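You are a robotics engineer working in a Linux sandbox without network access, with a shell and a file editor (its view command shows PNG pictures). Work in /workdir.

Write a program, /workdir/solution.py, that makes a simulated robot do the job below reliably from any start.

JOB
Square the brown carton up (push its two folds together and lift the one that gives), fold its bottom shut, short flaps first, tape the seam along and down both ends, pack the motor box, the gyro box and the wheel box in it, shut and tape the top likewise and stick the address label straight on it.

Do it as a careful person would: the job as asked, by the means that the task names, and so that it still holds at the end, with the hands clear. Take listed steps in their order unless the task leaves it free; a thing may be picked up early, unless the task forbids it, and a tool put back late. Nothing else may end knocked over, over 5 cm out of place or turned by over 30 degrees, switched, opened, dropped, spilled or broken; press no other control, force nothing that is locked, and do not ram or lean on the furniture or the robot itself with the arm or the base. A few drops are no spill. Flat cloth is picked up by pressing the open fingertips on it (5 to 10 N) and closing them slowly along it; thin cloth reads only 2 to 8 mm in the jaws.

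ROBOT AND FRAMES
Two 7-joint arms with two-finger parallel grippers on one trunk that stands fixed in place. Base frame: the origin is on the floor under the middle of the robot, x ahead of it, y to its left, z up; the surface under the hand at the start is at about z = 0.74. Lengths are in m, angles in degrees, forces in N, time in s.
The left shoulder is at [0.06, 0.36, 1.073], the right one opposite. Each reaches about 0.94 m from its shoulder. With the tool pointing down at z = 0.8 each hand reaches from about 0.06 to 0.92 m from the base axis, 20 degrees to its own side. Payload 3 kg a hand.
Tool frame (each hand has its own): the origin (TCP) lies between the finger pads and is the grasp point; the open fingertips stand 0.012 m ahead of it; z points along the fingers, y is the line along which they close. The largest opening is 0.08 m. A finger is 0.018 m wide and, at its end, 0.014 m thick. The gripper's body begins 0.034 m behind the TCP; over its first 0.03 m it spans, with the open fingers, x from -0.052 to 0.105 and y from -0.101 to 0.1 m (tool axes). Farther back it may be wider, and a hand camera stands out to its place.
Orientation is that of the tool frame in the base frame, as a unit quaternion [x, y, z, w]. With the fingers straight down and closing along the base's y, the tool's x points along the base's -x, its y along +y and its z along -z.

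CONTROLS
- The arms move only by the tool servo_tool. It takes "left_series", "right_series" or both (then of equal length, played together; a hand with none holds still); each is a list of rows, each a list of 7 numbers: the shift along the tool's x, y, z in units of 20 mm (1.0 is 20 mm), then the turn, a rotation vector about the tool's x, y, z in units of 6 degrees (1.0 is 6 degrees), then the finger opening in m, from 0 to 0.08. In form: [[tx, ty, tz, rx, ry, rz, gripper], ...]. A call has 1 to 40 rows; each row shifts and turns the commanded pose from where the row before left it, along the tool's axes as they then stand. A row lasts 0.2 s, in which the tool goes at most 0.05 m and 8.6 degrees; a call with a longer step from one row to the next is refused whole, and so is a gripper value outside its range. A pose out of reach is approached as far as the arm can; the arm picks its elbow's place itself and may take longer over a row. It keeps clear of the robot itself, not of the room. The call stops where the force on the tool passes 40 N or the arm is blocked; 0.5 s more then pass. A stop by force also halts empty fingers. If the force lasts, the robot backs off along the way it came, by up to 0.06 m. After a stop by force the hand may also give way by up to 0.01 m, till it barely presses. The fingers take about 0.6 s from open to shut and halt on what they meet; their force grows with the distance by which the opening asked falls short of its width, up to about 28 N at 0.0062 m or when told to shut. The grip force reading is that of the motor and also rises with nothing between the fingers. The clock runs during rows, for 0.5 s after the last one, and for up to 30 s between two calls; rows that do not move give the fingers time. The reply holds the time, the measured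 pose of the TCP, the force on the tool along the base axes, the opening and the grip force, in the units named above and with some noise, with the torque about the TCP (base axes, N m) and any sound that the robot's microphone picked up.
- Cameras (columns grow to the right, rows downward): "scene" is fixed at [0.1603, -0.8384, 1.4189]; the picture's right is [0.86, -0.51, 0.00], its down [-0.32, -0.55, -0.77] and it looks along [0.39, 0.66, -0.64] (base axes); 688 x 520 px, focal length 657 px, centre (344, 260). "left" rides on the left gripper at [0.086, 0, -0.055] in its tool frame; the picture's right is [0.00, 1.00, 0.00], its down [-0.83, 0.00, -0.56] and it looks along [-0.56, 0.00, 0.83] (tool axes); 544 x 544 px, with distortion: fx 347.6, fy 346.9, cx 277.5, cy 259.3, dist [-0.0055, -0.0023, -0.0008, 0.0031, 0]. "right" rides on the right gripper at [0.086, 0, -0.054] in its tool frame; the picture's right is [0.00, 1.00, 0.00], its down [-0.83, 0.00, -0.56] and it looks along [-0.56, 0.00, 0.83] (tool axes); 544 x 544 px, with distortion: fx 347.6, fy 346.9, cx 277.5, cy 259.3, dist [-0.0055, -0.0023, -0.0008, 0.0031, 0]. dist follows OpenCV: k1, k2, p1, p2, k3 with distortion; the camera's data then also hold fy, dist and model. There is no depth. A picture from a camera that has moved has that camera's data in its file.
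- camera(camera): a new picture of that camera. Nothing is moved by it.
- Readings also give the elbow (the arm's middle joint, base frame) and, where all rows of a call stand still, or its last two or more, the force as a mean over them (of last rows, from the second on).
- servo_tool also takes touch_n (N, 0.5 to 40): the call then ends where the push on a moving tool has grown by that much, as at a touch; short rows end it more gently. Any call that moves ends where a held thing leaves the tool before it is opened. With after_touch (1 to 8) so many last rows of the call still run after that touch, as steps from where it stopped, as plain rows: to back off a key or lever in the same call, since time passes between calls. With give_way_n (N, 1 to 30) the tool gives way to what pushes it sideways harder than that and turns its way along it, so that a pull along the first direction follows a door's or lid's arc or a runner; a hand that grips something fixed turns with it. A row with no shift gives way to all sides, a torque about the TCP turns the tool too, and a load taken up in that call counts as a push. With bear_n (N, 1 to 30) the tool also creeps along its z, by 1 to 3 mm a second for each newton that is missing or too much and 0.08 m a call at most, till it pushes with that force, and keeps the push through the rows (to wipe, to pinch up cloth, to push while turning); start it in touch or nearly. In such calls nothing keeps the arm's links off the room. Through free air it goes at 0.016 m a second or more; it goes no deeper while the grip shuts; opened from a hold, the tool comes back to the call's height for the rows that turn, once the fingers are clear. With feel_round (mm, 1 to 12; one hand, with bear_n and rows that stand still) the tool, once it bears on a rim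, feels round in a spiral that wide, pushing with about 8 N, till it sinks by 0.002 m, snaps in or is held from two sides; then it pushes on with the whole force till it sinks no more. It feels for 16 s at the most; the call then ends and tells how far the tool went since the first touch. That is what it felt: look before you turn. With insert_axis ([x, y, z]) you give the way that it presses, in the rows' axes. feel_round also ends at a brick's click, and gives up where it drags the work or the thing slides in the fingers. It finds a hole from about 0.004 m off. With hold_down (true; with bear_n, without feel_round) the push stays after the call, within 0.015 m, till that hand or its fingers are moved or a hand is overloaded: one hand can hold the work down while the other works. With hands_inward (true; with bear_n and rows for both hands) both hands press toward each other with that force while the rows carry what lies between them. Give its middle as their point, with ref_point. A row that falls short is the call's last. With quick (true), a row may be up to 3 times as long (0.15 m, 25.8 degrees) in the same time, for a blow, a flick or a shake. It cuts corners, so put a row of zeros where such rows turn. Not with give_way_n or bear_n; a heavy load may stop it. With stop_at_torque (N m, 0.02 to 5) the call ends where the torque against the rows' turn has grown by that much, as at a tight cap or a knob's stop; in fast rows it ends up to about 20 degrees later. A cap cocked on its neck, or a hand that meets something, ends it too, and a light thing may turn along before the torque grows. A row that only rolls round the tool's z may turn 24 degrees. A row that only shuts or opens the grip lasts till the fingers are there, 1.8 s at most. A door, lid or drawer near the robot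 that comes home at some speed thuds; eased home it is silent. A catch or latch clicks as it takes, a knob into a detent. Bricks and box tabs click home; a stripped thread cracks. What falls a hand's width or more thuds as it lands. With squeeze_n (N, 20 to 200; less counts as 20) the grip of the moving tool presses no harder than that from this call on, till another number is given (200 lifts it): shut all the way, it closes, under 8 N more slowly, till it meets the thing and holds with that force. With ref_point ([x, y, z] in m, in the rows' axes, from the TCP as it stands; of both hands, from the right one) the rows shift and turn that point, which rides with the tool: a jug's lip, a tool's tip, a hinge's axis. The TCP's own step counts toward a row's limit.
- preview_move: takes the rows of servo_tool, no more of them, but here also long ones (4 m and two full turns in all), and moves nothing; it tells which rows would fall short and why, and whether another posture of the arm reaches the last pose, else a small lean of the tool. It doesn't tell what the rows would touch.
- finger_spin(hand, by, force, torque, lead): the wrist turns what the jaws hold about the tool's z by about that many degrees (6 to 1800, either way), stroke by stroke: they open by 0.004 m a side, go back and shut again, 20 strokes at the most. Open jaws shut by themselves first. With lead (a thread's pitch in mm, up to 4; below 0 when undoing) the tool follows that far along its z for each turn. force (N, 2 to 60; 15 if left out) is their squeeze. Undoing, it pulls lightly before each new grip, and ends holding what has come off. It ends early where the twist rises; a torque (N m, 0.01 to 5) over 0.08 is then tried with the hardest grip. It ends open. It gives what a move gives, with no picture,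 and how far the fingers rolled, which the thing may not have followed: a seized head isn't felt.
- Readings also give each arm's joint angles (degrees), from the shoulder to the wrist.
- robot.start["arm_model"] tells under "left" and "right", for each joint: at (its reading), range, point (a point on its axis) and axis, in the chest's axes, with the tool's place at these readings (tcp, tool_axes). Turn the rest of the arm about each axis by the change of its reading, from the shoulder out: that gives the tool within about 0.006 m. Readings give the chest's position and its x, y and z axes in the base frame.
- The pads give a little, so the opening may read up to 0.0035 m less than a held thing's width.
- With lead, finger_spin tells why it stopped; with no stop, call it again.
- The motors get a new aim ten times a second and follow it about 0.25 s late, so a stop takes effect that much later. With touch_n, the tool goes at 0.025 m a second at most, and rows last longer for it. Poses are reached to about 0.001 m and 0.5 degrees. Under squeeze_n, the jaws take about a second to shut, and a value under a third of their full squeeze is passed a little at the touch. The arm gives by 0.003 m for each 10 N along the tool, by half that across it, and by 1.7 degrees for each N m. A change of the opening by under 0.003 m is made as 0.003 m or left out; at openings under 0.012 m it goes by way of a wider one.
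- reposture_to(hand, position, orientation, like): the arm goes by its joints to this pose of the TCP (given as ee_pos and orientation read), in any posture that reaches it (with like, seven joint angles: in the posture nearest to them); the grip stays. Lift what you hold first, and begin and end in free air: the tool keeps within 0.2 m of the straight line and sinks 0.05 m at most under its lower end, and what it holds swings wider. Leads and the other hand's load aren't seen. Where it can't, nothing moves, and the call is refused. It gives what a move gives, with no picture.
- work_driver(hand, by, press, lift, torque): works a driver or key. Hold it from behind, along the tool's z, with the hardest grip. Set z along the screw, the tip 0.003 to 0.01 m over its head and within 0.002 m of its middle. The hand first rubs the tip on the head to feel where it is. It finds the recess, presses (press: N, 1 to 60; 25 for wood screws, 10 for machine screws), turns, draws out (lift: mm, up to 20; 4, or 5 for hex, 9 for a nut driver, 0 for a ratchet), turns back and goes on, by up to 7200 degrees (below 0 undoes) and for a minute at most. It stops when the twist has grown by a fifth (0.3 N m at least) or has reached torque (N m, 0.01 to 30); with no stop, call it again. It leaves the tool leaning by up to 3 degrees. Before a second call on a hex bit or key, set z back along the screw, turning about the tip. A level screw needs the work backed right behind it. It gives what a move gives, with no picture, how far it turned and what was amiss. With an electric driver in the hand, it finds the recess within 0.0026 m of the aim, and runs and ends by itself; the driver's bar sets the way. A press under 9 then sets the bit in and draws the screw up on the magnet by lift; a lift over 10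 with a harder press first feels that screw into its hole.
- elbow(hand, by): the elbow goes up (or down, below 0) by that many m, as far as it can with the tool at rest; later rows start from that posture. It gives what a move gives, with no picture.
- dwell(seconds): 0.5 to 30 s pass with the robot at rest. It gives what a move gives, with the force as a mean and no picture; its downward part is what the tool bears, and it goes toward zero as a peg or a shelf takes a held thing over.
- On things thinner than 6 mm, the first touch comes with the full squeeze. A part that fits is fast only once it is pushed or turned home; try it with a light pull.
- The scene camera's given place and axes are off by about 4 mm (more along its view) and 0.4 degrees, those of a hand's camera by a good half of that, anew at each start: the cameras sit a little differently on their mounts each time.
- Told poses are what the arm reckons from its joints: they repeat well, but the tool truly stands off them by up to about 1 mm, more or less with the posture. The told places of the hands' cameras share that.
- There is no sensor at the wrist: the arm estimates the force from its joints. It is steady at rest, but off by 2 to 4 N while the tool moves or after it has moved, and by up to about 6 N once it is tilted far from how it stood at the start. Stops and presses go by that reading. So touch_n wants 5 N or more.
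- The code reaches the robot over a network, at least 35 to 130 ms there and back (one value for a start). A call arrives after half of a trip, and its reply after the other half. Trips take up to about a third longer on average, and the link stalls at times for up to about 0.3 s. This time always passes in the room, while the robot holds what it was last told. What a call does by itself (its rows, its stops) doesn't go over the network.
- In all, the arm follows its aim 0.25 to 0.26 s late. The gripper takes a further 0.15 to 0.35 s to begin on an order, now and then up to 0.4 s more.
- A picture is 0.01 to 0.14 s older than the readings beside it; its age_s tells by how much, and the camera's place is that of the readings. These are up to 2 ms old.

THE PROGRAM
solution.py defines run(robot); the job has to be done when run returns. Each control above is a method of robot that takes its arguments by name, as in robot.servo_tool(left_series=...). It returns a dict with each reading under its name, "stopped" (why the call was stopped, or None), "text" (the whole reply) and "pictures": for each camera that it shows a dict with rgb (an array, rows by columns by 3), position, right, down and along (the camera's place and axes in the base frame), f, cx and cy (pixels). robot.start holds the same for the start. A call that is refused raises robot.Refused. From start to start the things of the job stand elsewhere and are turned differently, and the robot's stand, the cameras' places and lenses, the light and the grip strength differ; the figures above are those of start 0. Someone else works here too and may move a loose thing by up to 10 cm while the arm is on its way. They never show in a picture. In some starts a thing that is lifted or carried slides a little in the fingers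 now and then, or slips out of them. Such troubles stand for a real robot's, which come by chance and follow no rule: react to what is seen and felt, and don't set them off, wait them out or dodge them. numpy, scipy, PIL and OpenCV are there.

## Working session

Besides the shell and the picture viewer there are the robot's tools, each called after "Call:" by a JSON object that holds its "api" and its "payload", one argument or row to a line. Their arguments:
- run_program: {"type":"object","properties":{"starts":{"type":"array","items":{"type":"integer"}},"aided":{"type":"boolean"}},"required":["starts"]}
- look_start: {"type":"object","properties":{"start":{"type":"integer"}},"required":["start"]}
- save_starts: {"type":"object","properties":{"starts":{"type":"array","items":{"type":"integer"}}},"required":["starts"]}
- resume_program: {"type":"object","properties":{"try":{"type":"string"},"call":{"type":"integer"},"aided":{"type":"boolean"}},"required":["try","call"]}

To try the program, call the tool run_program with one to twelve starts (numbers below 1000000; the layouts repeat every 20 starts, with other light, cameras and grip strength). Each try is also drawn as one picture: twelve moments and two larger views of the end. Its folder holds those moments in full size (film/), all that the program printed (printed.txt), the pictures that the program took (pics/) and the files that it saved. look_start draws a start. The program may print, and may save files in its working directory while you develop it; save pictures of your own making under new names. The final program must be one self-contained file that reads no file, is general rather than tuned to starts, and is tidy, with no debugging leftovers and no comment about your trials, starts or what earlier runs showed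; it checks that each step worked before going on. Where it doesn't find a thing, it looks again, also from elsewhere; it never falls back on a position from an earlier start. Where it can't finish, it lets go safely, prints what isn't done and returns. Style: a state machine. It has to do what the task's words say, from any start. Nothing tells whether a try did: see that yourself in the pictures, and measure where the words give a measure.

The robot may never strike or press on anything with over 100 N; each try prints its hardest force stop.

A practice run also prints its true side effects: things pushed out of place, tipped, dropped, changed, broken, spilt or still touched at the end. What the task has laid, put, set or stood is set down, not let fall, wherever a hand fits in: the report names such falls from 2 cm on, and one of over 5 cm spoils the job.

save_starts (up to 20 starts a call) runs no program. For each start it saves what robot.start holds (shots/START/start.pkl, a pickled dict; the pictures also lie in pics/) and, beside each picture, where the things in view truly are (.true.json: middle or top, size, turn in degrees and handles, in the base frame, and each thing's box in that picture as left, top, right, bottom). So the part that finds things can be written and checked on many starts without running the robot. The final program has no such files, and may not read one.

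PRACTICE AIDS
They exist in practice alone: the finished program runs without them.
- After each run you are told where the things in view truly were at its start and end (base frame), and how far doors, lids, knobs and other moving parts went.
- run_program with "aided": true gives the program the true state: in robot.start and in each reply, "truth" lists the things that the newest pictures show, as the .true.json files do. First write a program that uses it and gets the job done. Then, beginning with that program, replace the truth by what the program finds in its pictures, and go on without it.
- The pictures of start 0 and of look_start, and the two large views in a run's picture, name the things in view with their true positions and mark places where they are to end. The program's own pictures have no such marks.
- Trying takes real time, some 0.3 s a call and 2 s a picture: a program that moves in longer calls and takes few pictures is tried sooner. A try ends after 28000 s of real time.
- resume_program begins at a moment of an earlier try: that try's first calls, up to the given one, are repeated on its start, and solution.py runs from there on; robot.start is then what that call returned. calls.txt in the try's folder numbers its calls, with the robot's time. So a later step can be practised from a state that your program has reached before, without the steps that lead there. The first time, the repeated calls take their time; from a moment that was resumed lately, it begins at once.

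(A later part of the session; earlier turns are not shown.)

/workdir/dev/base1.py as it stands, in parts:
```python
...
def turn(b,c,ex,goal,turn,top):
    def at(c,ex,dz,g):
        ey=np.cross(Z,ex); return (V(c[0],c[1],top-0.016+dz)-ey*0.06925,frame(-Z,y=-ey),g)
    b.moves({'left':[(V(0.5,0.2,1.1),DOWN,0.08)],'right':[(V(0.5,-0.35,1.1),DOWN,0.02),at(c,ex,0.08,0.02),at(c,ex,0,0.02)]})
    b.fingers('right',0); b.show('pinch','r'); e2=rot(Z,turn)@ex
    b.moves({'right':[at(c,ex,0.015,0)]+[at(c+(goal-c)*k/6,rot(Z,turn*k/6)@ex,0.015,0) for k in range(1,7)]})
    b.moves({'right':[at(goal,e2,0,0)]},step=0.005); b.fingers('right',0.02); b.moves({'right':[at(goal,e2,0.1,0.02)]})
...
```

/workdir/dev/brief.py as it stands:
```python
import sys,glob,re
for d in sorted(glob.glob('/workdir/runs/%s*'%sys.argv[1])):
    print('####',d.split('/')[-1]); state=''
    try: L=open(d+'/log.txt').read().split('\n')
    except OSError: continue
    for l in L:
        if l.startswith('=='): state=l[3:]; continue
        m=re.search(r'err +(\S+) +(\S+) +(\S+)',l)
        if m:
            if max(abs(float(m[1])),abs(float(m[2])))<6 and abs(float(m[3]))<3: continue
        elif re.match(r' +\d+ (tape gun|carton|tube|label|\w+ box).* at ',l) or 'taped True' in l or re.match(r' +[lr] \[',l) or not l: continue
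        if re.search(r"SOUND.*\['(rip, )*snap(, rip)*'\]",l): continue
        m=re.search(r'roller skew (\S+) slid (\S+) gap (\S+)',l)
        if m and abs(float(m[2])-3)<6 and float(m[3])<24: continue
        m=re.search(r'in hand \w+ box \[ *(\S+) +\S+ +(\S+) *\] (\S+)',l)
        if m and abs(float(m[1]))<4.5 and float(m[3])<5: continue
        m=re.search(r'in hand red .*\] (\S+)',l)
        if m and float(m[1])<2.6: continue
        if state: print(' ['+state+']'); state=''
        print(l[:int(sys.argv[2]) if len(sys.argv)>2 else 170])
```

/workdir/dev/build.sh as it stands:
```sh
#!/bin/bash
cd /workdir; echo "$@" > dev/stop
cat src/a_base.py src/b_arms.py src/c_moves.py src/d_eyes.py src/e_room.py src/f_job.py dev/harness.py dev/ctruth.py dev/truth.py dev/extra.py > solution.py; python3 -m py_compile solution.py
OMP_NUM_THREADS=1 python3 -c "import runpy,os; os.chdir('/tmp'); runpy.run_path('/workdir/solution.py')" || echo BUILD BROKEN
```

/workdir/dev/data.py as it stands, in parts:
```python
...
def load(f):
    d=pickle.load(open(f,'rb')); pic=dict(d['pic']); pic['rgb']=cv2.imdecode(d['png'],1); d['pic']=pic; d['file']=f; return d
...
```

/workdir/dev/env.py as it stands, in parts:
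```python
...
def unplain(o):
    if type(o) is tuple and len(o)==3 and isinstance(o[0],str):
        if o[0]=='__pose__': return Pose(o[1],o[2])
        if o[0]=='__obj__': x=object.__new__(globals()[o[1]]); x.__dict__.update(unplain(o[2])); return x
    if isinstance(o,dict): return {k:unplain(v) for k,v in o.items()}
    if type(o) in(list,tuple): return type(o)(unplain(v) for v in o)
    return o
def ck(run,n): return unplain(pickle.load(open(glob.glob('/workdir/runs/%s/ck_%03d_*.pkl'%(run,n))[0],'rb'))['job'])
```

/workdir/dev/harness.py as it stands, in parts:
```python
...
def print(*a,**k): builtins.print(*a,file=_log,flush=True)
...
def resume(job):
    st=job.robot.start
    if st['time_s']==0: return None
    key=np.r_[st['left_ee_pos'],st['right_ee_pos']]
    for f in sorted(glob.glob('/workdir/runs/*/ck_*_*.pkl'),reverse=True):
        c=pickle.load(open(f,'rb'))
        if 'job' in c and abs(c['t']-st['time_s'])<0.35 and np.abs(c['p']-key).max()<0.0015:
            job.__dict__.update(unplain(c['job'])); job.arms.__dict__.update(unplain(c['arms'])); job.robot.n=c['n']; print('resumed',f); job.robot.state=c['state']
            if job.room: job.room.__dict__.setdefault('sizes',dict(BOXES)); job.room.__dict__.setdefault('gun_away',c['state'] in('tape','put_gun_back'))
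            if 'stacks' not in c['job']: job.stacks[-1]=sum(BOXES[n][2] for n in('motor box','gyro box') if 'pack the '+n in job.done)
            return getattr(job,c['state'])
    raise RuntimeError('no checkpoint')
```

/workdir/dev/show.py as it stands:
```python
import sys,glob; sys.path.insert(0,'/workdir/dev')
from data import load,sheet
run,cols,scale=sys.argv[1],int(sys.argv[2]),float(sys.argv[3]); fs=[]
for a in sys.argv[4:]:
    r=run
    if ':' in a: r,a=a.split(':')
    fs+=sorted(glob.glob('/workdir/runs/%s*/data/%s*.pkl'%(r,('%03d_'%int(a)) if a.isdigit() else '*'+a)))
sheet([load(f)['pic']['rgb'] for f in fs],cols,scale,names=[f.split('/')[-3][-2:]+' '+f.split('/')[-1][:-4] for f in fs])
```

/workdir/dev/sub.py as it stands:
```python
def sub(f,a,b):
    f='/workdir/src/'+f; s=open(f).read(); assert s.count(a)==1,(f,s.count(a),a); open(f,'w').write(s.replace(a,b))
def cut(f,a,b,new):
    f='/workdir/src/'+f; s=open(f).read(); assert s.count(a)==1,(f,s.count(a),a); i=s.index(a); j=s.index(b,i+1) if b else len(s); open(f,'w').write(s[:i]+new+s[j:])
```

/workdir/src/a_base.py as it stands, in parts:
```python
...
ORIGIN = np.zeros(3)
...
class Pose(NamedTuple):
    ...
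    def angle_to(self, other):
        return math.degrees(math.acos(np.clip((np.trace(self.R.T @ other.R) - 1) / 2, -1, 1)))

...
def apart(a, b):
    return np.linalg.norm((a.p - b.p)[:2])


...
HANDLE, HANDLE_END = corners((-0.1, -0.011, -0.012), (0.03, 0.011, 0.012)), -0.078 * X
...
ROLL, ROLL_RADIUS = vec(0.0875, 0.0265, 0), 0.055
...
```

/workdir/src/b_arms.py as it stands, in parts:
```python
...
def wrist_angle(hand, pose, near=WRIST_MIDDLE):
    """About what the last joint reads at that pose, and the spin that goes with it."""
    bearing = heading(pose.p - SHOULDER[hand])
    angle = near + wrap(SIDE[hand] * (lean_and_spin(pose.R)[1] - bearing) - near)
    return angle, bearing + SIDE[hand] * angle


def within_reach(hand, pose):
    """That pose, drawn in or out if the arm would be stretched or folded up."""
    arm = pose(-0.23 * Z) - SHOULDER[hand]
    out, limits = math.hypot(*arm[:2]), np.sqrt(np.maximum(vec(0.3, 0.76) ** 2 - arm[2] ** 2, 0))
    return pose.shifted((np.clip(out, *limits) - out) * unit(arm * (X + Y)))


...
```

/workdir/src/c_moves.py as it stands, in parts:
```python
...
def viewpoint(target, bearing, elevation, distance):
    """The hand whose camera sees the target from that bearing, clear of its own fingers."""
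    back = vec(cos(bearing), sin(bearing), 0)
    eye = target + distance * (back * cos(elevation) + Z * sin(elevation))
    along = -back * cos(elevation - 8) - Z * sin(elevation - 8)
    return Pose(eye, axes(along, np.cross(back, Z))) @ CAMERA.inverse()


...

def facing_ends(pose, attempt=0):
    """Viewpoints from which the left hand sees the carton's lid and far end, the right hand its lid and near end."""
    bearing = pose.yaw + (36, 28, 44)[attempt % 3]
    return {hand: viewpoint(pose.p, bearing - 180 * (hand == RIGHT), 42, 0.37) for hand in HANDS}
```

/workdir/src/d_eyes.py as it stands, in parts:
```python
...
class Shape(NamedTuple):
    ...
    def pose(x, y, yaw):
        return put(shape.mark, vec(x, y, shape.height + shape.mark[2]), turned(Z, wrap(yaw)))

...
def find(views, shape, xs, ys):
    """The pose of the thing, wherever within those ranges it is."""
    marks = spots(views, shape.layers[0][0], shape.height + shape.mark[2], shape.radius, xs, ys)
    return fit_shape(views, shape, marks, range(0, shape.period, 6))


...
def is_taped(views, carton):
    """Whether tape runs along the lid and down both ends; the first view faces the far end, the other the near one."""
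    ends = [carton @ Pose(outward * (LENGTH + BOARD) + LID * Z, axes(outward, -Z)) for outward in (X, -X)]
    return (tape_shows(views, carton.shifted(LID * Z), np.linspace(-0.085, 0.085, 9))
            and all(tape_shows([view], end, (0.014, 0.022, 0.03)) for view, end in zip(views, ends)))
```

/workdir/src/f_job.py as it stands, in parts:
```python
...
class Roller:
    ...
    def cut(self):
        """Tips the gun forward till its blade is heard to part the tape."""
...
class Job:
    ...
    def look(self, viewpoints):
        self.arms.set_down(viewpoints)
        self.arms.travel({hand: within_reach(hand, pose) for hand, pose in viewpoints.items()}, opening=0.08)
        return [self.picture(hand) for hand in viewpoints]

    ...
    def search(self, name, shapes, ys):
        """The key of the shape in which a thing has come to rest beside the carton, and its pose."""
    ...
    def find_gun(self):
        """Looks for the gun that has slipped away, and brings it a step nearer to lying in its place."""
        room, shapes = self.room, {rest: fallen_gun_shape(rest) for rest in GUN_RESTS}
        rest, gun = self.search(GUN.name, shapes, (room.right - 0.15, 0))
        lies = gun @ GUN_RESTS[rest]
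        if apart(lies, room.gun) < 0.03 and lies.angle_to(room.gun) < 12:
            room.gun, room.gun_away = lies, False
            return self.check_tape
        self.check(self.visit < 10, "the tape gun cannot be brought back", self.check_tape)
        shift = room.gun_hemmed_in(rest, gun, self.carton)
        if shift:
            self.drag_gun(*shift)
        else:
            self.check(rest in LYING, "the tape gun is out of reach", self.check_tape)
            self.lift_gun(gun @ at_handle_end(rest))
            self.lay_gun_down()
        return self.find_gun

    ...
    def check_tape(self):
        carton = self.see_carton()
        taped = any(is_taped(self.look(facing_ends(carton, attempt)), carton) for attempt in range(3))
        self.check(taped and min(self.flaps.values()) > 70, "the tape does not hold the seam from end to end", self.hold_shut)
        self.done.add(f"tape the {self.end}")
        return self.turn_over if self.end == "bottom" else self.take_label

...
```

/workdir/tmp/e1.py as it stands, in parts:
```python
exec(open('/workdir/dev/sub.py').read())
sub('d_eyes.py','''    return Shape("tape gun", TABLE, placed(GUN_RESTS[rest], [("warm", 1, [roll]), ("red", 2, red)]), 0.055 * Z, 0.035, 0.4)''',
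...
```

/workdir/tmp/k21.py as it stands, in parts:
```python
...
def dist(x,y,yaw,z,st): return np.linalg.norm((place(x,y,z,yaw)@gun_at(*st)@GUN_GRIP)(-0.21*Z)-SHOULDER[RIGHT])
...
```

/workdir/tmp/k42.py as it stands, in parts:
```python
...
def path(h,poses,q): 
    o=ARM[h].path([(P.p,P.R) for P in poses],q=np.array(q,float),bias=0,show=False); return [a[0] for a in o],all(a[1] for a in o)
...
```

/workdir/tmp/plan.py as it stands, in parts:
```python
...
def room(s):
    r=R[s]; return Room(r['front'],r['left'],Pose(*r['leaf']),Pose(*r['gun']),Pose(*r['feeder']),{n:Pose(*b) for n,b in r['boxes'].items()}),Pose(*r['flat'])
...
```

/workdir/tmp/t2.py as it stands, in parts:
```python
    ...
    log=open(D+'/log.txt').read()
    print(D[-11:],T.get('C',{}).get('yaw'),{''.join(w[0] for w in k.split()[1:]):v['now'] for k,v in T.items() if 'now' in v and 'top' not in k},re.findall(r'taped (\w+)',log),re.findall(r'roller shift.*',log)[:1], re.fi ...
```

```bash
cd /workdir; sed -n 44,90p runs/115_start102/log.txt | cut -c1-200; cat dev/truth.py | head -120
cat > tmp/t5.py <<'E'
exec(open('/workdir/dev/env.py').read())
import pickle
rooms=pickle.load(open('/workdir/tmp/rooms.pkl','rb'))
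print(type(rooms), type(rooms[0]) if not isinstance(rooms,dict) else list(rooms.items())[0])
c=ck('115_start103',243); print(c['carton'].p,c['carton'].yaw)
for a in range(3):
    for h,v in facing_ends(c['carton'],a).items(): print(a,h,v.p,within_reach(h,v).p-v.p)
E
python3 tmp/t5.py | cut -c1-400; cat tmp/plan.py
```

```text
put_gun_back: the tape gun has moved
  178 t=365  l[0.440 0.240 1.078] F[1 -2 -1] g60.0 j4=144| r[0.567 -0.373 1.076] F[-1 -1 0] g80.0 j4=116|  bbf=53.2 fbf=53.3 lbf=92.9 lw=87.8 rbf=90.6 | C [0.487, -0.035, 0.853] yaw -158.0 tilt 90
      l [ 17 -26   1 144   0  62  17] elbow [-0.    0.38  1.39]
      r [-48   0  46 116   0  76  -2] elbow [ 0.14 -0.36  1.39]
== find_gun call 179 t=366
   191 carton at 0.510 -0.101 22 flaps 90 90 90 90 (93 91 53 53) err  -0.7  -0.2  -0.2 sh 87.8 q0.86
   191 tape gun at 0.599 -0.377 5 votes 24334 q0.74
   191 tape gun at 0.599 -0.372 28 votes 6550 q0.44
   191 tape gun at 0.597 -0.384 13 votes 11529 q0.61
   191 fit_shape: the tape gun was not found q-0.13
   191 tape gun at 0.595 -0.387 13 votes 10160 q0.54
   201 tape gun at 0.599 -0.378 5 votes 61557 q0.86
   201 tape gun at 0.599 -0.374 27 votes 17285 q0.50
   201 tape gun at 0.598 -0.389 12 votes 30176 q0.67
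   201 fit_shape: the tape gun was not found q0.09
   201 tape gun at 0.596 -0.393 11 votes 28875 q0.65
   FOUND upright [ 0.5645 -0.39    0.769 ] 5 true [0.565, -0.391, 0.769] 5.0 0
   hemmed ([(array([ 0.5987, -0.3776]), 5), (array([ 0.6087, -0.3276]), 5)], np.float64(0.0691384387633061)) 1.0s
== find_gun call 206 t=410
   217 carton at 0.510 -0.101 21 flaps 90 90 90 90 (93 91 53 53) err  -0.9   0.3  -0.6 sh 87.8 q0.85
   217 tape gun at 0.610 -0.328 5 votes 24929 q0.75
   217 tape gun at 0.610 -0.324 28 votes 6891 q0.46
   217 tape gun at 0.608 -0.336 13 votes 11945 q0.63
   217 fit_shape: the tape gun was not found q-0.16
   217 tape gun at 0.606 -0.336 14 votes 10456 q0.55
   227 tape gun at 0.610 -0.328 5 votes 62477 q0.86
   227 tape gun at 0.611 -0.325 27 votes 17663 q0.50
   227 tape gun at 0.609 -0.339 12 votes 30823 q0.68
   227 fit_shape: the tape gun was not found q0.09
   227 tape gun at 0.608 -0.344 11 votes 29454 q0.66
   FOUND upright [ 0.5762 -0.3405  0.769 ] 5 true [0.576, -0.341, 0.769] 5.0 0
   hemmed None 0.0s
== find_gun call 237 t=475
   248 carton at 0.510 -0.100 22 flaps 90 90 90 90 (93 91 53 53) err  -0.4   0.2  -0.1 sh 87.8 q0.86
   248 tape gun at 0.602 -0.370 19 votes 29934 q0.75
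   248 tape gun at 0.596 -0.357 44 votes 8407 q0.47
   248 tape gun at 0.604 -0.378 26 votes 13772 q0.66
   248 fit_shape: the tape gun was not found q-0.08
   248 tape gun at 0.601 -0.379 27 votes 12674 q0.61
   258 tape gun at 0.603 -0.369 19 votes 60504 q0.86
   258 tape gun at 0.602 -0.366 41 votes 17721 q0.52
   258 tape gun at 0.602 -0.378 27 votes 30076 q0.69
   258 fit_shape: the tape gun was not found q0.12
   258 tape gun at 0.602 -0.382 26 votes 27690 q0.64
   FOUND upright [ 0.5723 -0.3896  0.769 ] 19 true [0.573, -0.391, 0.769] 19.0 0
== check_tape call 259 t=505
   264 carton at 0.509 -0.100 22 flaps 90 90 82 76 (93 91 53 53) err  -0.8   0.9   0.2 sh 87.8 q0.94

SPY=[None]; QUAL=[0]
_fit=fit
def fit(*a):
    r=_fit(*a); QUAL[0]=r[1]; return r
def _wrap(name,report):
    f=globals()[name]
    def g(*a,**k):
        try: r=f(*a,**k)
        except Trouble as e: print('   %d %s: %s q%.2f'%(SPY[0].n,name,e,QUAL[0])); raise
        T={}
        for v in a[0]: T.update(getattr(v,'T',{}))
        print('   %d %s'%(SPY[0].n,report(r,T,*a)))
        return r
    globals()[name]=g
def _shape(P,T,views,shape,*a):
    n=shape.name; e=''
    try:
        if n=='carton': t=T['C']; Q=place(*t['centre'][:2],TABLE,t['yaw'])@place(0.069,0,0)
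        elif n=='tape gun': t=T['red tape gun']; Q=place(*t['centre'][:2],GUN_HEIGHT,t['yaw'])@place(-0.0523,-0.0173,0)
        elif n=='label feeder': t=T['address label']; Q=place(*t['centre'][:2],0.815,t['yaw']+90)@place(0.038,0,0)
        elif n=='label': t=T['address label']; Q=place(*t['centre'][:2],0.833,t['yaw']+90)
        else: t=T[n]; Q=place(*t['centre'],t['yaw'])
        e='err '+perr(P,Q,shape.period)
    except KeyError: pass
    q=agreement(views,[(c,w,[P(p) for p in ps]) for c,w,ps in shape.layers])
    if SPY[0].state in('find_gun','find_box'): e='votes %.0f'%q[0]
    return '%s at %.3f %.3f %.0f %s q%.2f'%(n,*P.p[:2],P.yaw,e,q[0]/max(q[1],1))
def _tube(r,T,*a):
    e=''
    try: Q,sh=true_tube(T); e='err %s (%.1f)'%(perr(r[0],Q),sh)
    except Exception: pass
    return 'tube at %.3f %.3f %.0f shear %.1f %s q%.2f'%(*r[0].p[:2],r[0].yaw,r[1],e,QUAL[0])
def _carton(r,T,*a):
    e=''; fs=lambda d:' '.join('%.0f'%x for x in d.values())
    try: Q,fl=true_carton(T,r[0]); e='(%s) err %s sh %s'%(fs(fl),perr(r[0],Q),T.get('C left wall',{}).get('now'))
    except Exception: pass
    return 'carton at %.3f %.3f %.0f flaps %s %s q%.2f'%(*r[0].p[:2],r[0].yaw,fs(r[1]),e,QUAL[0])
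_wrap('fit_shape',_shape); _wrap('find_tube',_tube); _wrap('find_carton',_carton); _wrap('is_taped',lambda r,*a:'taped %s'%r)
_picture=Job.picture
def picture(self,hand):
    v=_picture(self,hand); v.T=self.robot.last; g=v.T.get('red tape gun')
    if g and hand==RIGHT and self.arms.holds(RIGHT):
        a,b=1e3*v.hand.inverse()(g['centre'])-vec(-35,17,0),1e3*v.hand.inverse()(g["handles"][0])-vec(59,0,0)
        if max(np.abs(a).max(),np.abs(b).max())>2.5: print('   gun in hand',np.round(a),np.round(b))
    return v
Job.picture=picture
_leave=Roller.leave
def leave(self): print('   roller skew %.0f slid %.1f gap %.1f'%(self.skew,1e3*self.slid,1e3*self.arms.gap(RIGHT))); _leave(self)
Roller.leave=leave
_cc=Job.check_clamp
def cc(self):
    if self.arms.squeeze()<0.005: print('   squeeze %.1f'%(1e3*self.arms.squeeze()))
    _cc(self)
Job.check_clamp=cc
VERB=False
def run(robot):
    job=Job(Spy(robot)); job.robot=job.arms.robot; SPY[0]=job.robot; job.robot.job=job; state=resume(job); first=state is not None; state=state or job.survey
    stop=open('/workdir/dev/stop').read().split()
    try:
        while state:
            if not first: mark(job,state.__name__)
            if state.__name__ in stop and not first: break
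            first=False; n=sum(job.troubles.values())
            state=job.step(state)
            if sum(job.troubles.values())>n:
                peek(job,'scene','left','right'); joints(job)
                if 'trouble' in stop: break
        else: job.let_go()
    except Exception as e: print('FAIL',traceback.format_exc()[-700:])
    print('end',job.robot.n,job.arms.reading['time_s'],'not done:',[s for s in STEPS if s not in job.done])
_fih=find_slip
def find_slip(view,name,body,w):
    r=_fih(view,name,body,w); e=''
    if name in view.T: e='true %s tilt %s'%(np.round(1e3*(view.hand.inverse()(view.T[name]['centre'])-body.mean(0)),1),view.T[name].get('tilt'))
    if name!='red' or r.angle_to(twist(Z,0))>1.2: print('   in hand',name,np.round(1e3*(r(body)-body).mean(0),1),round(r.angle_to(twist(Z,0)),1),'q%.2f'%QUAL[0],e)
    return r

_search=Job.search
def search(self,name,shapes,*a):
    r=_search(self,name,shapes,*a); n=next(iter(shapes.values())).name; t=self.robot.T.get('red tape gun' if n=='tape gun' else n,{})
    mid=(r[1]@GUN_RESTS[r[0]])(vec(0.0523,0.0173,0)) if n=='tape gun' else r[1].p
    print('   FOUND',r[0],mid,'%.0f'%r[1].yaw,'true',t.get('centre'),t.get('yaw'),t.get('tilt')); return r
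Job.search=search
_ghi=Room.gun_hemmed_in
def ghi(self,*a):
    t=_time.process_time(); r=_ghi(self,*a)
    print('   hemmed',r and ([(p.p[:2],round(p.yaw)) for p in r[0]],r[2]),'%.1fs'%(_time.process_time()-t)); return r
Room.gun_hemmed_in=ghi
<class 'dict'> (0, {'flat': (array([ 0.458, -0.308,  0.74 ]), array([[-0.334,  0.942,  0.   ],
       [-0.942, -0.334,  0.   ],
       [ 0.   ,  0.   ,  1.   ]])), 'front': np.float64(0.24800000000000005), 'left': np.float64(0.11899999999999977), 'leaf': (array([ 0.728, -0.194,  0.74 ]), array([[ 1.   , -0.012,  0.   ],
       [ 0.012,  1.   ,  0.   ],
       [ 0.   ,  0.   ,  1.   ]])), 'gun': (array([ 0.493, -0.549,  0.769]), array([[ 0.998,  0.059,  0.   ],
       [-0.059,  0.998,  0.   ],
       [ 0.   ,  0.   ,  1.   ]])), 'feeder': (array([ 0.613, -0.049,  0.815]), array([[ 1.   , -0.026,  0.   ],
       [ 0.026,  1.   ,  0.   ],
       [ 0.   ,  0.   ,  1.   ]])), 'boxes': {'motor box': (array([ 0.317, -0.073,  0.758]), array([[-0.636, -0.771,  0.   ],
       [ 0.771, -0.636,  0.   ],
       [ 0.   ,  0.   ,  1.   ]])), 'gyro box': (array([0.343, 0.025, 0.753]), array([[-0.867, -0.498,  0.   ],
       [ 0.498, -0.867,  0.   ],
       [ 0.   ,  0.   ,  1.   ]])), 'wheel box': (array([ 0.497, -0.042,  0.755]), array([[ 0.171, -0.985,  0.   ],
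       [ 0.985,  0.171,  0.   ],
       [ 0.   ,  0.   ,  1.   ]]))}})
[ 0.562 -0.309  0.853] 2.8730993586969316
0 left [ 0.698 -0.2    1.082] [-0.114  0.082  0.   ]
0 right [ 0.426 -0.419  1.082] [0. 0. 0.]
1 left [ 0.712 -0.22   1.082] [-0.141  0.104  0.   ]
1 right [ 0.412 -0.399  1.082] [0. 0. 0.]
2 left [ 0.682 -0.182  1.082] [-0.086  0.061  0.   ]
2 right [ 0.443 -0.437  1.082] [0. 0. 0.]
exec(open('/workdir/dev/env.py').read())
import time
R=pickle.load(open('/workdir/tmp/rooms.pkl','rb'))
def room(s):
    r=R[s]; return Room(r['front'],r['left'],Pose(*r['leaf']),Pose(*r['gun']),Pose(*r['feeder']),{n:Pose(*b) for n,b in r['boxes'].items()}),Pose(*r['flat'])
def handclear(rm,name,way,touch,opening,flat):
    blocks=rm.box_blocks(name)+[Block(flat,(FLAT_LENGTH,FLAT_WIDTH),0.011)]
    w=[way[0],*between(way)]
    return rm.clearance(np.vstack([(p@touch)(hand_points(opening)) for p in w]),also=blocks)[0]
if __name__=='__main__':
  for s in map(int,sys.argv[1:]):
    rm,flat=room(s); t=time.time(); out=''
    for i in range(6):
        sh=rm.box_in_the_way(flat)
        if not sh: break
        name,way,touch,opening=sh
        out+=' [%s d%.0f t%.0f h%.0f o%.0f l%.0f]'%(name[:2],1e3*apart(*way),wrap(way[1].yaw-way[0].yaw),1e3*handclear(rm,name,way,touch,opening,flat),1e3*opening,math.degrees(math.acos(-touch.R[2,2])))
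        rm.boxes[name]=way[1].shifted(rm.boxes[name].p[2]*Z)
    o=''
    for end in('bottom','top'):
        b=rm.bench(end); C=b.way[0]; e=C(-0.34*X)
        o+=' %s %.2f %.2f %2.0f(%2.0f) d%.0f c%.0f'%(end[0],*C.p[:2],C.yaw,handy_yaw(C.p),1e3*np.linalg.norm((e-SHOULDER[RIGHT])[:2]),1e3*rm.clearance(b.points,also=rm.box_blocks())[0])
    g=[]
    for name in list(rm.boxes): g.append('%.0f'%(1e3*rm.grasp(name,C)[1])); del rm.boxes[name]
    print('%2d'%s,o,'| grasp',*g,out,'%.0fs'%(time.time()-t),flush=True)
```

```bash
cd /workdir; cat > tmp/t5.py <<'E'
exec(open('/workdir/dev/env.py').read())
import re
rows=[]
for f in sorted(glob.glob('/workdir/runs/1[01]*/ck_*_check_tape.pkl')):
    c=unplain(pickle.load(open(f,'rb'))['job']); C=c['carton']
    s=[round(1e3*apart(v,within_reach(h,v))) for h,v in facing_ends(C,0).items()]
    r=viewpoint(C.p,C.yaw-36,42,0.37)
    n=int(re.search(r'ck_(\d+)',f)[1]); log=open(os.path.dirname(f)+'/log.txt').read()
    part=log[log.index('== check_tape call %d'%n):]; part=part[:part.find('==',5)]
    rows.append((s[0],s[1],round(1e3*apart(r,within_reach(RIGHT,r))),round(wrist_angle(RIGHT,r)[0]),np.round(C.p,2),round(C.yaw),re.findall('taped (\w+)',part),f.split('/')[3]))
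for r in sorted(rows,key=lambda r:r[0]): print(*r)
E
python3 tmp/t5.py 2>&1 | cut -c1-200
```

```text
/workdir/tmp/t5.py:10: SyntaxWarning: invalid escape sequence '\w'
  rows.append((s[0],s[1],round(1e3*apart(r,within_reach(RIGHT,r))),round(wrist_angle(RIGHT,r)[0]),np.round(C.p,2),round(C.yaw),re.findall('taped (\w+)',part),f.split('/')[3]))
0 0 0 -145 [ 0.51 -0.14  0.85] 16 ['True'] 100_start65
0 0 0 -145 [ 0.53 -0.13  0.79] 15 ['True'] 100_start65
0 0 0 -146 [ 0.53 -0.17  0.85] 12 ['True'] 100_start66
0 0 0 -148 [ 0.53 -0.16  0.79] 16 ['True'] 100_start66
0 0 0 -145 [ 0.53 -0.14  0.85] 14 ['True'] 100_start67
0 0 0 -147 [ 0.54 -0.13  0.79] 18 ['True'] 100_start67
0 0 24 -140 [ 0.52 -0.04  0.85] 18 ['True'] 100_start69
0 0 0 -143 [ 0.5  -0.05  0.79] 24 ['True'] 100_start69
0 0 0 -145 [ 0.52 -0.17  0.85] 11 ['True'] 100_start70
0 0 0 -148 [ 0.49 -0.12  0.79] 23 ['True'] 100_start70
0 0 0 -164 [ 0.5  -0.26  0.79] 27 ['True'] 100_start80
0 0 0 -163 [ 0.49 -0.27  0.79] 25 ['True'] 105_start100
0 0 0 -148 [ 0.53 -0.19  0.79] 13 ['True'] 105_start71
0 0 0 -149 [ 0.53 -0.17  0.79] 18 ['True'] 105_start72
0 0 26 -140 [ 0.53 -0.05  0.85] 18 ['True'] 105_start89
0 0 0 -142 [ 0.49 -0.05  0.79] 22 ['True'] 105_start89
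0 0 0 -144 [ 0.5  -0.12  0.85] 17 ['True'] 105_start90
0 0 0 -143 [ 0.47 -0.11  0.79] 17 ['False', 'False', 'False'] 105_start90
0 0 0 -143 [ 0.47 -0.11  0.79] 17 ['True'] 105_start90
0 0 0 -147 [ 0.5  -0.11  0.85] 23 ['True'] 105_start94
0 0 0 -145 [ 0.46 -0.07  0.79] 25 ['True'] 105_start94
0 0 3 -160 [ 0.53 -0.24  0.85] 23 [] 114_start100
0 0 5 -160 [ 0.53 -0.23  0.85] 24 [] 114_start100
0 0 6 -160 [ 0.53 -0.23  0.85] 24 [] 114_start100
0 0 3 -147 [ 0.51 -0.1   0.85] 22 ['False', 'False', 'False'] 115_start102
0 0 2 -147 [ 0.51 -0.1   0.85] 22 ['True'] 115_start102
0 0 0 -143 [ 0.49 -0.14  0.79] 14 ['True'] 115_start102
0 0 0 -164 [ 0.48 -0.26  0.79] 27 ['True'] 115_start103
0 0 0 -147 [ 0.55 -0.17  0.79] 14 ['True'] 115_start104
0 0 0 -148 [ 0.51 -0.14  0.85] 20 ['True'] 115_start105
0 0 0 -148 [ 0.52 -0.14  0.79] 20 ['True'] 115_start105
0 0 0 -149 [ 0.52 -0.17  0.85] 17 ['True'] 115_start106
0 0 0 -149 [ 0.52 -0.17  0.79] 18 ['True'] 115_start106
0 0 0 -148 [ 0.52 -0.15  0.85] 18 ['False', 'False', 'False'] 115_start107
0 0 0 -149 [ 0.52 -0.15  0.85] 19 ['True'] 115_start107
0 0 0 -149 [ 0.52 -0.15  0.79] 20 ['True'] 115_start107
0 0 0 -150 [ 0.53 -0.18  0.85] 17 ['True'] 115_start108
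0 0 30 -142 [ 0.52 -0.05  0.85] 21 ['True'] 115_start109
4 0 0 -144 [ 0.53 -0.17  0.85] 11 ['True'] 105_start72
4 0 0 -145 [ 0.53 -0.17  0.85] 12 [] 111_start93
6 0 0 -145 [ 0.53 -0.17  0.85] 11 ['True'] 105_start93
10 0 0 -145 [ 0.53 -0.17  0.85] 11 ['True'] 100_start68
10 0 3 -160 [ 0.54 -0.26  0.85] 21 [] 114_start100
12 0 1 -160 [ 0.54 -0.26  0.85] 21 ['True'] 105_start100
15 0 3 -155 [ 0.54 -0.23  0.85] 18 ['False', 'False', 'False'] 100_start63
21 0 9 -146 [ 0.55 -0.17  0.85] 12 ['True'] 115_start104
25 0 0 -150 [ 0.54 -0.23  0.79] 12 ['True'] 115_start108
31 0 15 -158 [ 0.55 -0.26  0.85] 19 ['True'] 100_start80
49 0 0 -142 [ 0.5  -0.23  0.85] 2 [] 112_start100
59 0 0 -143 [ 0.51 -0.23  0.85] 2 [] 112_start100
66 0 18 -156 [ 0.56 -0.27  0.85] 14 ['False', 'False', 'False'] 100_start81
67 0 0 -145 [ 0.55 -0.22  0.85] 6 ['True'] 105_start71
141 0 0 -151 [ 0.56 -0.31  0.85] 3 ['False', 'False', 'True'] 115_start103
155 0 6 -150 [ 0.57 -0.31  0.85] 1 ['False', 'False', 'True'] 105_start83
```

```bash
cd /workdir; cp -r src src_old_131; python3 - <<'E'
exec(open('/workdir/dev/sub.py').read())
cut('c_moves.py','def facing_ends(',None,'''def facing_ends(pose, attempt=0):
    """Viewpoints onto the carton's lid with its far end, and with its near end: for both hands, or for the right one in turn."""
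    aside = (36, 28, 44)[attempt % 3]
    far_left, far_right, near = (viewpoint(pose.p, pose.yaw + by, 42, 0.37) for by in (aside, -aside, aside - 180))
    if apart(far_left, within_reach(LEFT, far_left)) < 0.04:
        return [{LEFT: far_left, RIGHT: near}]
    return [{RIGHT: far_right}, {RIGHT: near}]
''')
sub('f_job.py','''        taped = any(is_taped(self.look(facing_ends(carton, attempt)), carton) for attempt in range(3))
''','''        taped = any(is_taped([view for viewpoints in facing_ends(carton, attempt) for view in self.look(viewpoints)], carton)
                    for attempt in range(3))
''')
sub('f_job.py','''        if apart(lies, room.gun) < 0.03 and lies.angle_to(room.gun) < 12:''','''        if np.linalg.norm(lies(HANDLE) - room.gun(HANDLE), axis=1).mean() < 0.035 and lies.angle_to(room.gun) < 20:''')
E
python3 - <<'E'
exec(open('/workdir/dev/sub.py').read())
sub('f_job.py','''        if np.linalg.norm(lies(HANDLE) - room.gun(HANDLE), axis=1).mean() < 0.035 and lies.angle_to(room.gun) < 20:''','''        if max(math.dist(lies(point), room.gun(point)) for point in (ORIGIN, ROLL)) < 0.035 and lies.angle_to(room.gun) < 20:''')
E
dev/build.sh turn_over; ls runs/115_start103/ck_* runs/131_start103/ 2>/dev/null | head -50
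```

```text
runs/115_start103/ck_001_survey.pkl
runs/115_start103/ck_013_make_room.pkl
runs/115_start103/ck_024_make_room.pkl
runs/115_start103/ck_026_place_flat.pkl
runs/115_start103/ck_037_place_flat.pkl
runs/115_start103/ck_048_place_flat.pkl
runs/115_start103/ck_059_place_flat.pkl
runs/115_start103/ck_070_place_flat.pkl
runs/115_start103/ck_074_square_up.pkl
runs/115_start103/ck_097_place_tube.pkl
runs/115_start103/ck_115_place_tube.pkl
runs/115_start103/ck_121_stand_up.pkl
runs/115_start103/ck_134_turn_to_bench.pkl
runs/115_start103/ck_147_turn_to_bench.pkl
runs/115_start103/ck_153_fold_short_flaps.pkl
runs/115_start103/ck_165_fold_long_flaps.pkl
runs/115_start103/ck_179_hold_shut.pkl
runs/115_start103/ck_192_take_gun.pkl
runs/115_start103/ck_202_tape.pkl
runs/115_start103/ck_231_put_gun_back.pkl
runs/115_start103/ck_243_check_tape.pkl
runs/115_start103/ck_264_turn_over.pkl
runs/115_start103/ck_281_splay.pkl
runs/115_start103/ck_293_pack.pkl
runs/115_start103/ck_317_pack.pkl
runs/115_start103/ck_335_find_box.pkl
runs/115_start103/ck_366_pack.pkl
runs/115_start103/ck_391_pack.pkl
runs/115_start103/ck_417_fold_short_flaps.pkl
runs/115_start103/ck_433_fold_long_flaps.pkl
runs/115_start103/ck_449_hold_shut.pkl
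runs/115_start103/ck_463_take_gun.pkl
runs/115_start103/ck_473_tape.pkl
runs/115_start103/ck_501_put_gun_back.pkl
runs/115_start103/ck_513_check_tape.pkl
runs/115_start103/ck_524_take_label.pkl
runs/115_start103/ck_541_stick_label.pkl
runs/115_start103/ck_544_release_label.pkl
runs/115_start103/ck_552_press_label.pkl
runs/115_start103/ck_561_check_label.pkl

runs/131_start103/:
calls.txt
film
film.png
log.txt
printed.txt
solution.py
```

Call:
{"api": "resume_program", "payload": {
  "try": "115_start103",
  "call": 243,
  "aided": true
}}

```text
start 103: the program ran to its end; ended at 512 s after 12 calls; force stops 0; side effects: none; picture: runs/132_start103/film.png
truly, at the start (base frame, m): brown carton middle [0.412, -0.197, 0.742], turned -111.0 degrees; motor box middle [0.349, -0.014, 0.758], turned 5.0 degrees; brown carton inside top [0.376, -0.184, 0.811], turned -111.0 degrees; gyro box middle [0.351, 0.104, 0.753], turned -38.0 degrees; wheel box middle [0.46, 0.068, 0.755], turned 69.0 degrees; address label middle [0.558, -0.007, 0.815], turned -116.0 degrees; brown carton back top flap middle [0.438, -0.352, 0.75], turned to 0.0 degrees (shut 90.0, open 0.0); brown carton front top flap middle [0.486, -0.225, 0.742], turned to 0.0 degrees (shut 90.0, open 0.0); brown carton left top flap middle [0.492, -0.198, 0.748], turned to 0.0 degrees (shut 90.0, open 0.0); brown carton right top flap middle [0.425, -0.376, 0.744], turned to -0.0 degrees (shut 90.0, open 0.0); carton leaflet middle [0.802, -0.236, 0.873], turned -85.0 degrees; red tape gun middle [0.437, -0.499, 0.769], turned -7.0 degrees; brown carton back wall middle [0.364, -0.324, 0.75], turned to 178.0 degrees (shut 90.0, open 0.0); brown carton left wall middle [0.422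, -0.172, 0.748], turned to 2.0 degrees (shut 90.0, open 0.0); brown carton right wall middle [0.354, -0.35, 0.744], turned to 2.0 degrees (shut 90.0, open 0.0); label feeder middle [0.592, -0.024, 0.777], turned -116.0 degrees
truly, at the end (base frame, m): brown carton middle [0.563, -0.239, 0.853], turned -176.0 degrees; motor box middle [0.349, -0.014, 0.758], turned 5.0 degrees; brown carton inside top [0.568, -0.308, 0.892], turned -176.0 degrees; gyro box middle [0.351, 0.104, 0.753], turned -38.0 degrees; wheel box middle [0.46, 0.069, 0.755], turned 89.0 degrees; address label middle [0.558, -0.007, 0.815], turned -116.0 degrees; brown carton front bottom flap middle [0.566, -0.273, 0.897], turned to 90.4 degrees (shut 90.0, open 0.0); brown carton right bottom flap middle [0.503, -0.314, 0.893], turned to 90.6 degrees (shut 90.0, open 0.0); brown carton left bottom flap middle [0.627, -0.302, 0.892], turned to 93.1 degrees (shut 90.0, open 0.0); brown carton back bottom flap middle [0.564, -0.343, 0.898], turned to 90.1 degrees (shut 90.0, open 0.0); brown carton right wall middle [0.468, -0.315, 0.853], turned to 87.2 degrees (shut 90.0, open 0.0); brown carton back wall middle [0.567, -0.377, 0.853], turned to 92.8 degrees (shut 90.0, open 0.0); brown carton left wall middle [0.661, -0.301, 0.853], turned to 87.2 degrees (shut 90.0, open 0.0); brown carton front top flap middle [0.563, -0.239, 0.774], turned to 1.2 degrees (shut 90.0, open 0.0); label feeder middle [0.592, -0.024, 0.777], turned -116.0 degrees; red tape gun middle [0.431, -0.497, 0.769], turned -7.0 degrees
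truly, parts that move: brown carton back top flap turns from 90 (shut) to 0 (open) degrees: 0 at the start, 0 to 1.9 on the way, 1.1 at the end; brown carton front top flap turns from 90 (shut) to 0 (open) degrees: 0 at the start, -0.8 to 1.2 on the way, 1.2 at the end; brown carton left top flap turns from 90 (shut) to 0 (open) degrees: 0 at the start, 0 to 0 on the way, 0 at the end; brown carton right top flap turns from 90 (shut) to 0 (open) degrees: -0 at the start, -0 to -0 on the way, 0 at the end; brown carton back wall turns from 90 (shut) to 0 (open) degrees: 178 at the start, 45 to 178 on the way, 92.8 at the end; brown carton left wall turns from 90 (shut) to 0 (open) degrees: 2 at the start, 2 to 135 on the way, 87.2 at the end; brown carton right wall turns from 90 (shut) to 0 (open) degrees: 2 at the start, 2 to 135 on the way, 87.2 at the end; brown carton back bottom flap turns from 90 (shut) to 0 (open) degrees: 0 at the start, -1.5 to 90.4 on the way, 90.1 at the end
```

```bash
cd /workdir; cat runs/132_start103/log.txt | cut -c1-200; ls runs/132_start103/data; python3 dev/show.py 132_start103 2 1 $(ls runs/132_start103/data | tail -2 | cut -c1-3 | sed 's/^0*//'); dev/build.sh hold_shut take_label
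```

```text
resumed /workdir/runs/115_start103/ck_243_check_tape.pkl
   248 carton at 0.566 -0.308 4 flaps 90 90 90 90 (93 91 90 90) err   0.6  -0.2   0.3 sh 87.2 q0.95
   254 taped True
== turn_over call 255 t=512
end 255 512.2 not done: ['pack the motor box', 'pack the gyro box', 'pack the wheel box', 'fold the top shut', 'tape the top', 'stick the label on']
246_check_tape_left.pkl
248_check_tape_right.pkl
251_check_tape_right.pkl
254_check_tape_right.pkl
```

View /workdir/tmp/m.png

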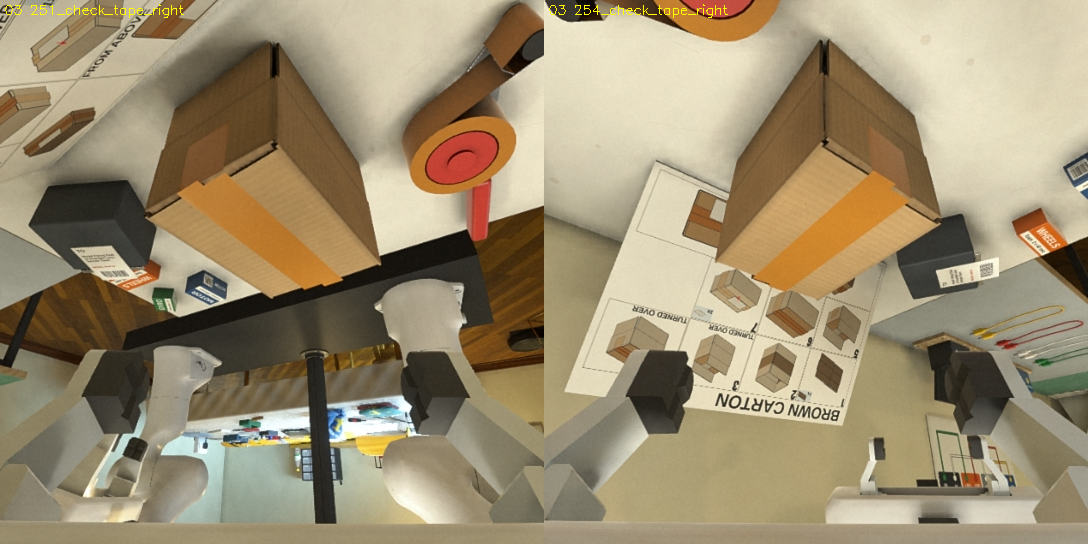

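Call:
{"api": "resume_program", "payload": {
  "try": "115_start109",
  "call": 471,
  "aided": true
}}

```text
start 109: the program crashed; ended at 948 s after 0 calls; force stops 0; side effects: none; picture: runs/133_start109/film.png
truly, at the start (base frame, m): motor box middle [0.33, 0.179, 0.758], turned -30.0 degrees; brown carton inside top [0.353, -0.067, 0.811], turned -82.0 degrees; wheel box middle [0.455, 0.127, 0.755], turned 27.0 degrees; address label middle [0.579, 0.188, 0.815], turned -115.0 degrees; carton leaflet middle [0.809, -0.068, 0.873], turned -90.0 degrees; label feeder middle [0.613, 0.172, 0.777], turned -115.0 degrees; red tape gun middle [0.54, -0.335, 0.769], turned 1.0 degrees; brown carton back top flap middle [0.487, -0.185, 0.75], turned to 0.0 degrees (shut 90.0, open 0.0); brown carton right top flap middle [0.487, -0.213, 0.744], turned to -0.0 degrees (shut 90.0, open 0.0); brown carton front top flap middle [0.469, -0.051, 0.742], turned to 0.0 degrees (shut 90.0, open 0.0); brown carton back wall middle [0.409, -0.195, 0.75], turned to 178.0 degrees (shut 90.0, open 0.0); brown carton right wall middle [0.412, -0.223, 0.744], turned to 2.0 degrees (shut 90.0, open 0.0); brown carton left top flap middle [0.462, -0.024, 0.748], turned to 0.0 degrees (shut 90.0, open 0.0); yellow video lead middle [0.63, 0.575, 0.743]; yellow video plug middle [0.747, 0.552, 0.746], turned -90.0 degrees; brown carton left wall middle [0.387, -0.034, 0.748], turned to 2.0 degrees (shut 90.0, open 0.0)
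truly, at the end (base frame, m): wheel box middle [0.518, -0.045, 0.762], turned 25.0 degrees; address label middle [0.579, 0.188, 0.815], turned -115.0 degrees; brown carton back top flap middle [0.495, -0.093, 0.831], turned to 90.1 degrees (shut 90.0, open 0.0); red tape gun middle [0.694, -0.215, 0.767], turned -90.0 degrees; label feeder middle [0.613, 0.172, 0.777], turned -115.0 degrees; brown carton back wall middle [0.51, -0.124, 0.786], turned to 91.4 degrees (shut 90.0, open 0.0); brown carton front top flap middle [0.463, -0.031, 0.831], turned to 90.3 degrees (shut 90.0, open 0.0); brown carton left top flap middle [0.422, -0.087, 0.827], turned to 89.9 degrees (shut 90.0, open 0.0); new propeller middle [0.449, -0.51, 0.765], turned 0.0 degrees; brown carton right top flap middle [0.536, -0.036, 0.827], turned to 89.9 degrees (shut 90.0, open 0.0); brown carton left wall middle [0.391, -0.103, 0.786], turned to 88.6 degrees (shut 90.0, open 0.0)
truly, parts that move: brown carton back top flap turns from 90 (shut) to 0 (open) degrees: 0 at the start, -84.9 to 90.4 on the way, 90.1 at the end; brown carton right top flap turns from 90 (shut) to 0 (open) degrees: -0 at the start, -0 to 101.7 on the way, 89.9 at the end; brown carton front top flap turns from 90 (shut) to 0 (open) degrees: 0 at the start, -84.4 to 90.4 on the way, 90.3 at the end; brown carton back wall turns from 90 (shut) to 0 (open) degrees: 178 at the start, 45 to 178 on the way, 91.4 at the end; brown carton right wall turns from 90 (shut) to 0 (open) degrees: 2 at the start, 2 to 135 on the way, 88.6 at the end; brown carton left top flap turns from 90 (shut) to 0 (open) degrees: 0 at the start, 0 to 101.9 on the way, 89.9 at the end; brown carton left wall turns from 90 (shut) to 0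 (open) degrees: 2 at the start, 2 to 135 on the way, 88.6 at the end; brown carton right bottom flap turns from 90 (shut) to 0 (open) degrees: -0 at the start, -0 to 154.3 on the way, 89.7 at the end
Traceback (most recent call last):
  File "solution.py", line 2321, in run
    job=Job(Spy(robot)); job.robot=job.arms.robot; SPY[0]=job.robot; job.robot.job=job; state=resume(job); first=state is not None; state=state or job.survey
                                                                                              ~~~~~~^^^^^
  File "solution.py", line 2248, in resume
    raise RuntimeError('no checkpoint')
RuntimeError: no checkpoint
```

```bash
cd /workdir; python3 - <<'E'
s=open('dev/harness.py').read()
a=s.index("    for f in sorted(glob.glob('/workdir/runs/*/ck_*_*.pkl')")
b=s.index("            job.__dict__.update(unplain(c['job']))")
s=s[:a]+'''    hint=open('/workdir/dev/hint').read().strip() if os.path.exists('/workdir/dev/hint') else ''
    for f in sorted(glob.glob('/workdir/runs/%s'%hint if hint else '/workdir/runs/*/ck_*_*.pkl'),reverse=True):
        c=pickle.load(open(f,'rb'))
        if hint: print('dt',c['t']-st['time_s'],c['p']-key)
        if hint or 'job' in c and abs(c['t']-st['time_s'])<0.35 and np.abs(c['p']-key).max()<0.0015:
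'''+s[b:]
open('dev/harness.py','w').write(s)
E
echo '115_start109/ck_471_*' > dev/hint; dev/build.sh hold_shut take_label
```

```text
(no output)
```

Call:
{"api": "resume_program", "payload": {
  "try": "115_start109",
  "call": 471,
  "aided": true
}}

```text
start 109: the program ran to its end; ended at 1112 s after 92 calls; force stops 0; side effects: none; picture: runs/134_start109/film.png
truly, at the start (base frame, m): motor box middle [0.33, 0.179, 0.758], turned -30.0 degrees; brown carton inside top [0.353, -0.067, 0.811], turned -82.0 degrees; wheel box middle [0.455, 0.127, 0.755], turned 27.0 degrees; address label middle [0.579, 0.188, 0.815], turned -115.0 degrees; carton leaflet middle [0.809, -0.068, 0.873], turned -90.0 degrees; label feeder middle [0.613, 0.172, 0.777], turned -115.0 degrees; red tape gun middle [0.54, -0.335, 0.769], turned 1.0 degrees; brown carton back top flap middle [0.487, -0.185, 0.75], turned to 0.0 degrees (shut 90.0, open 0.0); brown carton right top flap middle [0.487, -0.213, 0.744], turned to -0.0 degrees (shut 90.0, open 0.0); brown carton front top flap middle [0.469, -0.051, 0.742], turned to 0.0 degrees (shut 90.0, open 0.0); brown carton back wall middle [0.409, -0.195, 0.75], turned to 178.0 degrees (shut 90.0, open 0.0); brown carton right wall middle [0.412, -0.223, 0.744], turned to 2.0 degrees (shut 90.0, open 0.0); brown carton left top flap middle [0.462, -0.024, 0.748], turned to 0.0 degrees (shut 90.0, open 0.0); yellow video lead middle [0.63, 0.575, 0.743]; yellow video plug middle [0.747, 0.552, 0.746], turned -90.0 degrees; brown carton left wall middle [0.387, -0.034, 0.748], turned to 2.0 degrees (shut 90.0, open 0.0)
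truly, at the end (base frame, m): brown carton middle [0.449, 0.0, 0.786], turned 25.0 degrees; address label middle [0.579, 0.188, 0.815], turned -115.0 degrees; brown carton left top flap middle [0.422, -0.087, 0.827], turned to 89.9 degrees (shut 90.0, open 0.0); brown carton right top flap middle [0.536, -0.036, 0.827], turned to 89.9 degrees (shut 90.0, open 0.0); brown carton back top flap middle [0.495, -0.093, 0.831], turned to 90.1 degrees (shut 90.0, open 0.0); brown carton front top flap middle [0.463, -0.031, 0.831], turned to 90.3 degrees (shut 90.0, open 0.0); brown carton left wall middle [0.391, -0.103, 0.786], turned to 88.6 degrees (shut 90.0, open 0.0); brown carton right wall middle [0.567, -0.021, 0.786], turned to 88.6 degrees (shut 90.0, open 0.0); label feeder middle [0.613, 0.172, 0.777], turned -115.0 degrees; brown carton back wall middle [0.51, -0.124, 0.786], turned to 91.4 degrees (shut 90.0, open 0.0); red tape gun middle [0.549, -0.339, 0.769], turned -6.0 degrees; carton leaflet middle [0.824, -0.065, 0.873], turned -87.0 degrees; new propeller middle [0.449, -0.51, 0.765], turned 0.0 degrees
truly, parts that move: brown carton back top flap turns from 90 (shut) to 0 (open) degrees: 0 at the start, 0 to 90.1 on the way, 90.1 at the end; brown carton right top flap turns from 90 (shut) to 0 (open) degrees: -0 at the start, -0 to 89.9 on the way, 89.9 at the end; brown carton front top flap turns from 90 (shut) to 0 (open) degrees: 0 at the start, 0 to 90.3 on the way, 90.3 at the end; brown carton back wall turns from 90 (shut) to 0 (open) degrees: 178 at the start, 91.4 to 178 on the way, 91.4 at the end; brown carton right wall turns from 90 (shut) to 0 (open) degrees: 2 at the start, 2 to 88.6 on the way, 88.6 at the end; brown carton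 left top flap turns from 90 (shut) to 0 (open) degrees: 0 at the start, 0 to 89.9 on the way, 89.9 at the end; brown carton left wall turns from 90 (shut) to 0 (open) degrees: 2 at the start, 2 to 88.6 on the way, 88.6 at the end; brown carton front bottom flap turns from 90 (shut) to 0 (open) degrees: 90 at the start, 90 to 90 on the way, 90 at the end
```

```bash
cd /workdir; rm dev/hint; python3 dev/brief.py 134 170 | grep -v "^ *[0-9]* t=" | grep -v "tape gun at\|not found q" | head -30; dev/build.sh
```

```text
#### 134_start109
dt 0.39999999999997726 [ 0.     -0.0002  0.0001  0.0002  0.0001 -0.0001]
resumed /workdir/runs/115_start109/ck_471_find_gun.pkl
   FOUND on its back [ 0.6962 -0.2153  0.7665] -89 true [0.694, -0.215, 0.767] -90.0 176
   hemmed ([(array([ 0.6875, -0.2505]), -89), (array([ 0.4875, -0.2705]), -149)], np.float64(0.0691384387633061)) 0.7s
 [find_gun call 498 t=1000]
   FOUND on its back [ 0.5277 -0.2616  0.7665] -149 true [0.528, -0.258, 0.767] -149.0 176
   hemmed None 0.0s
 [find_gun call 530 t=1070]
   FOUND upright [ 0.5494 -0.3397  0.769 ] -6 true [0.549, -0.339, 0.769] -6.0 0
 [take_label call 563 t=1112]
end 563 1112.3 not done: ['stick the label on']
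```

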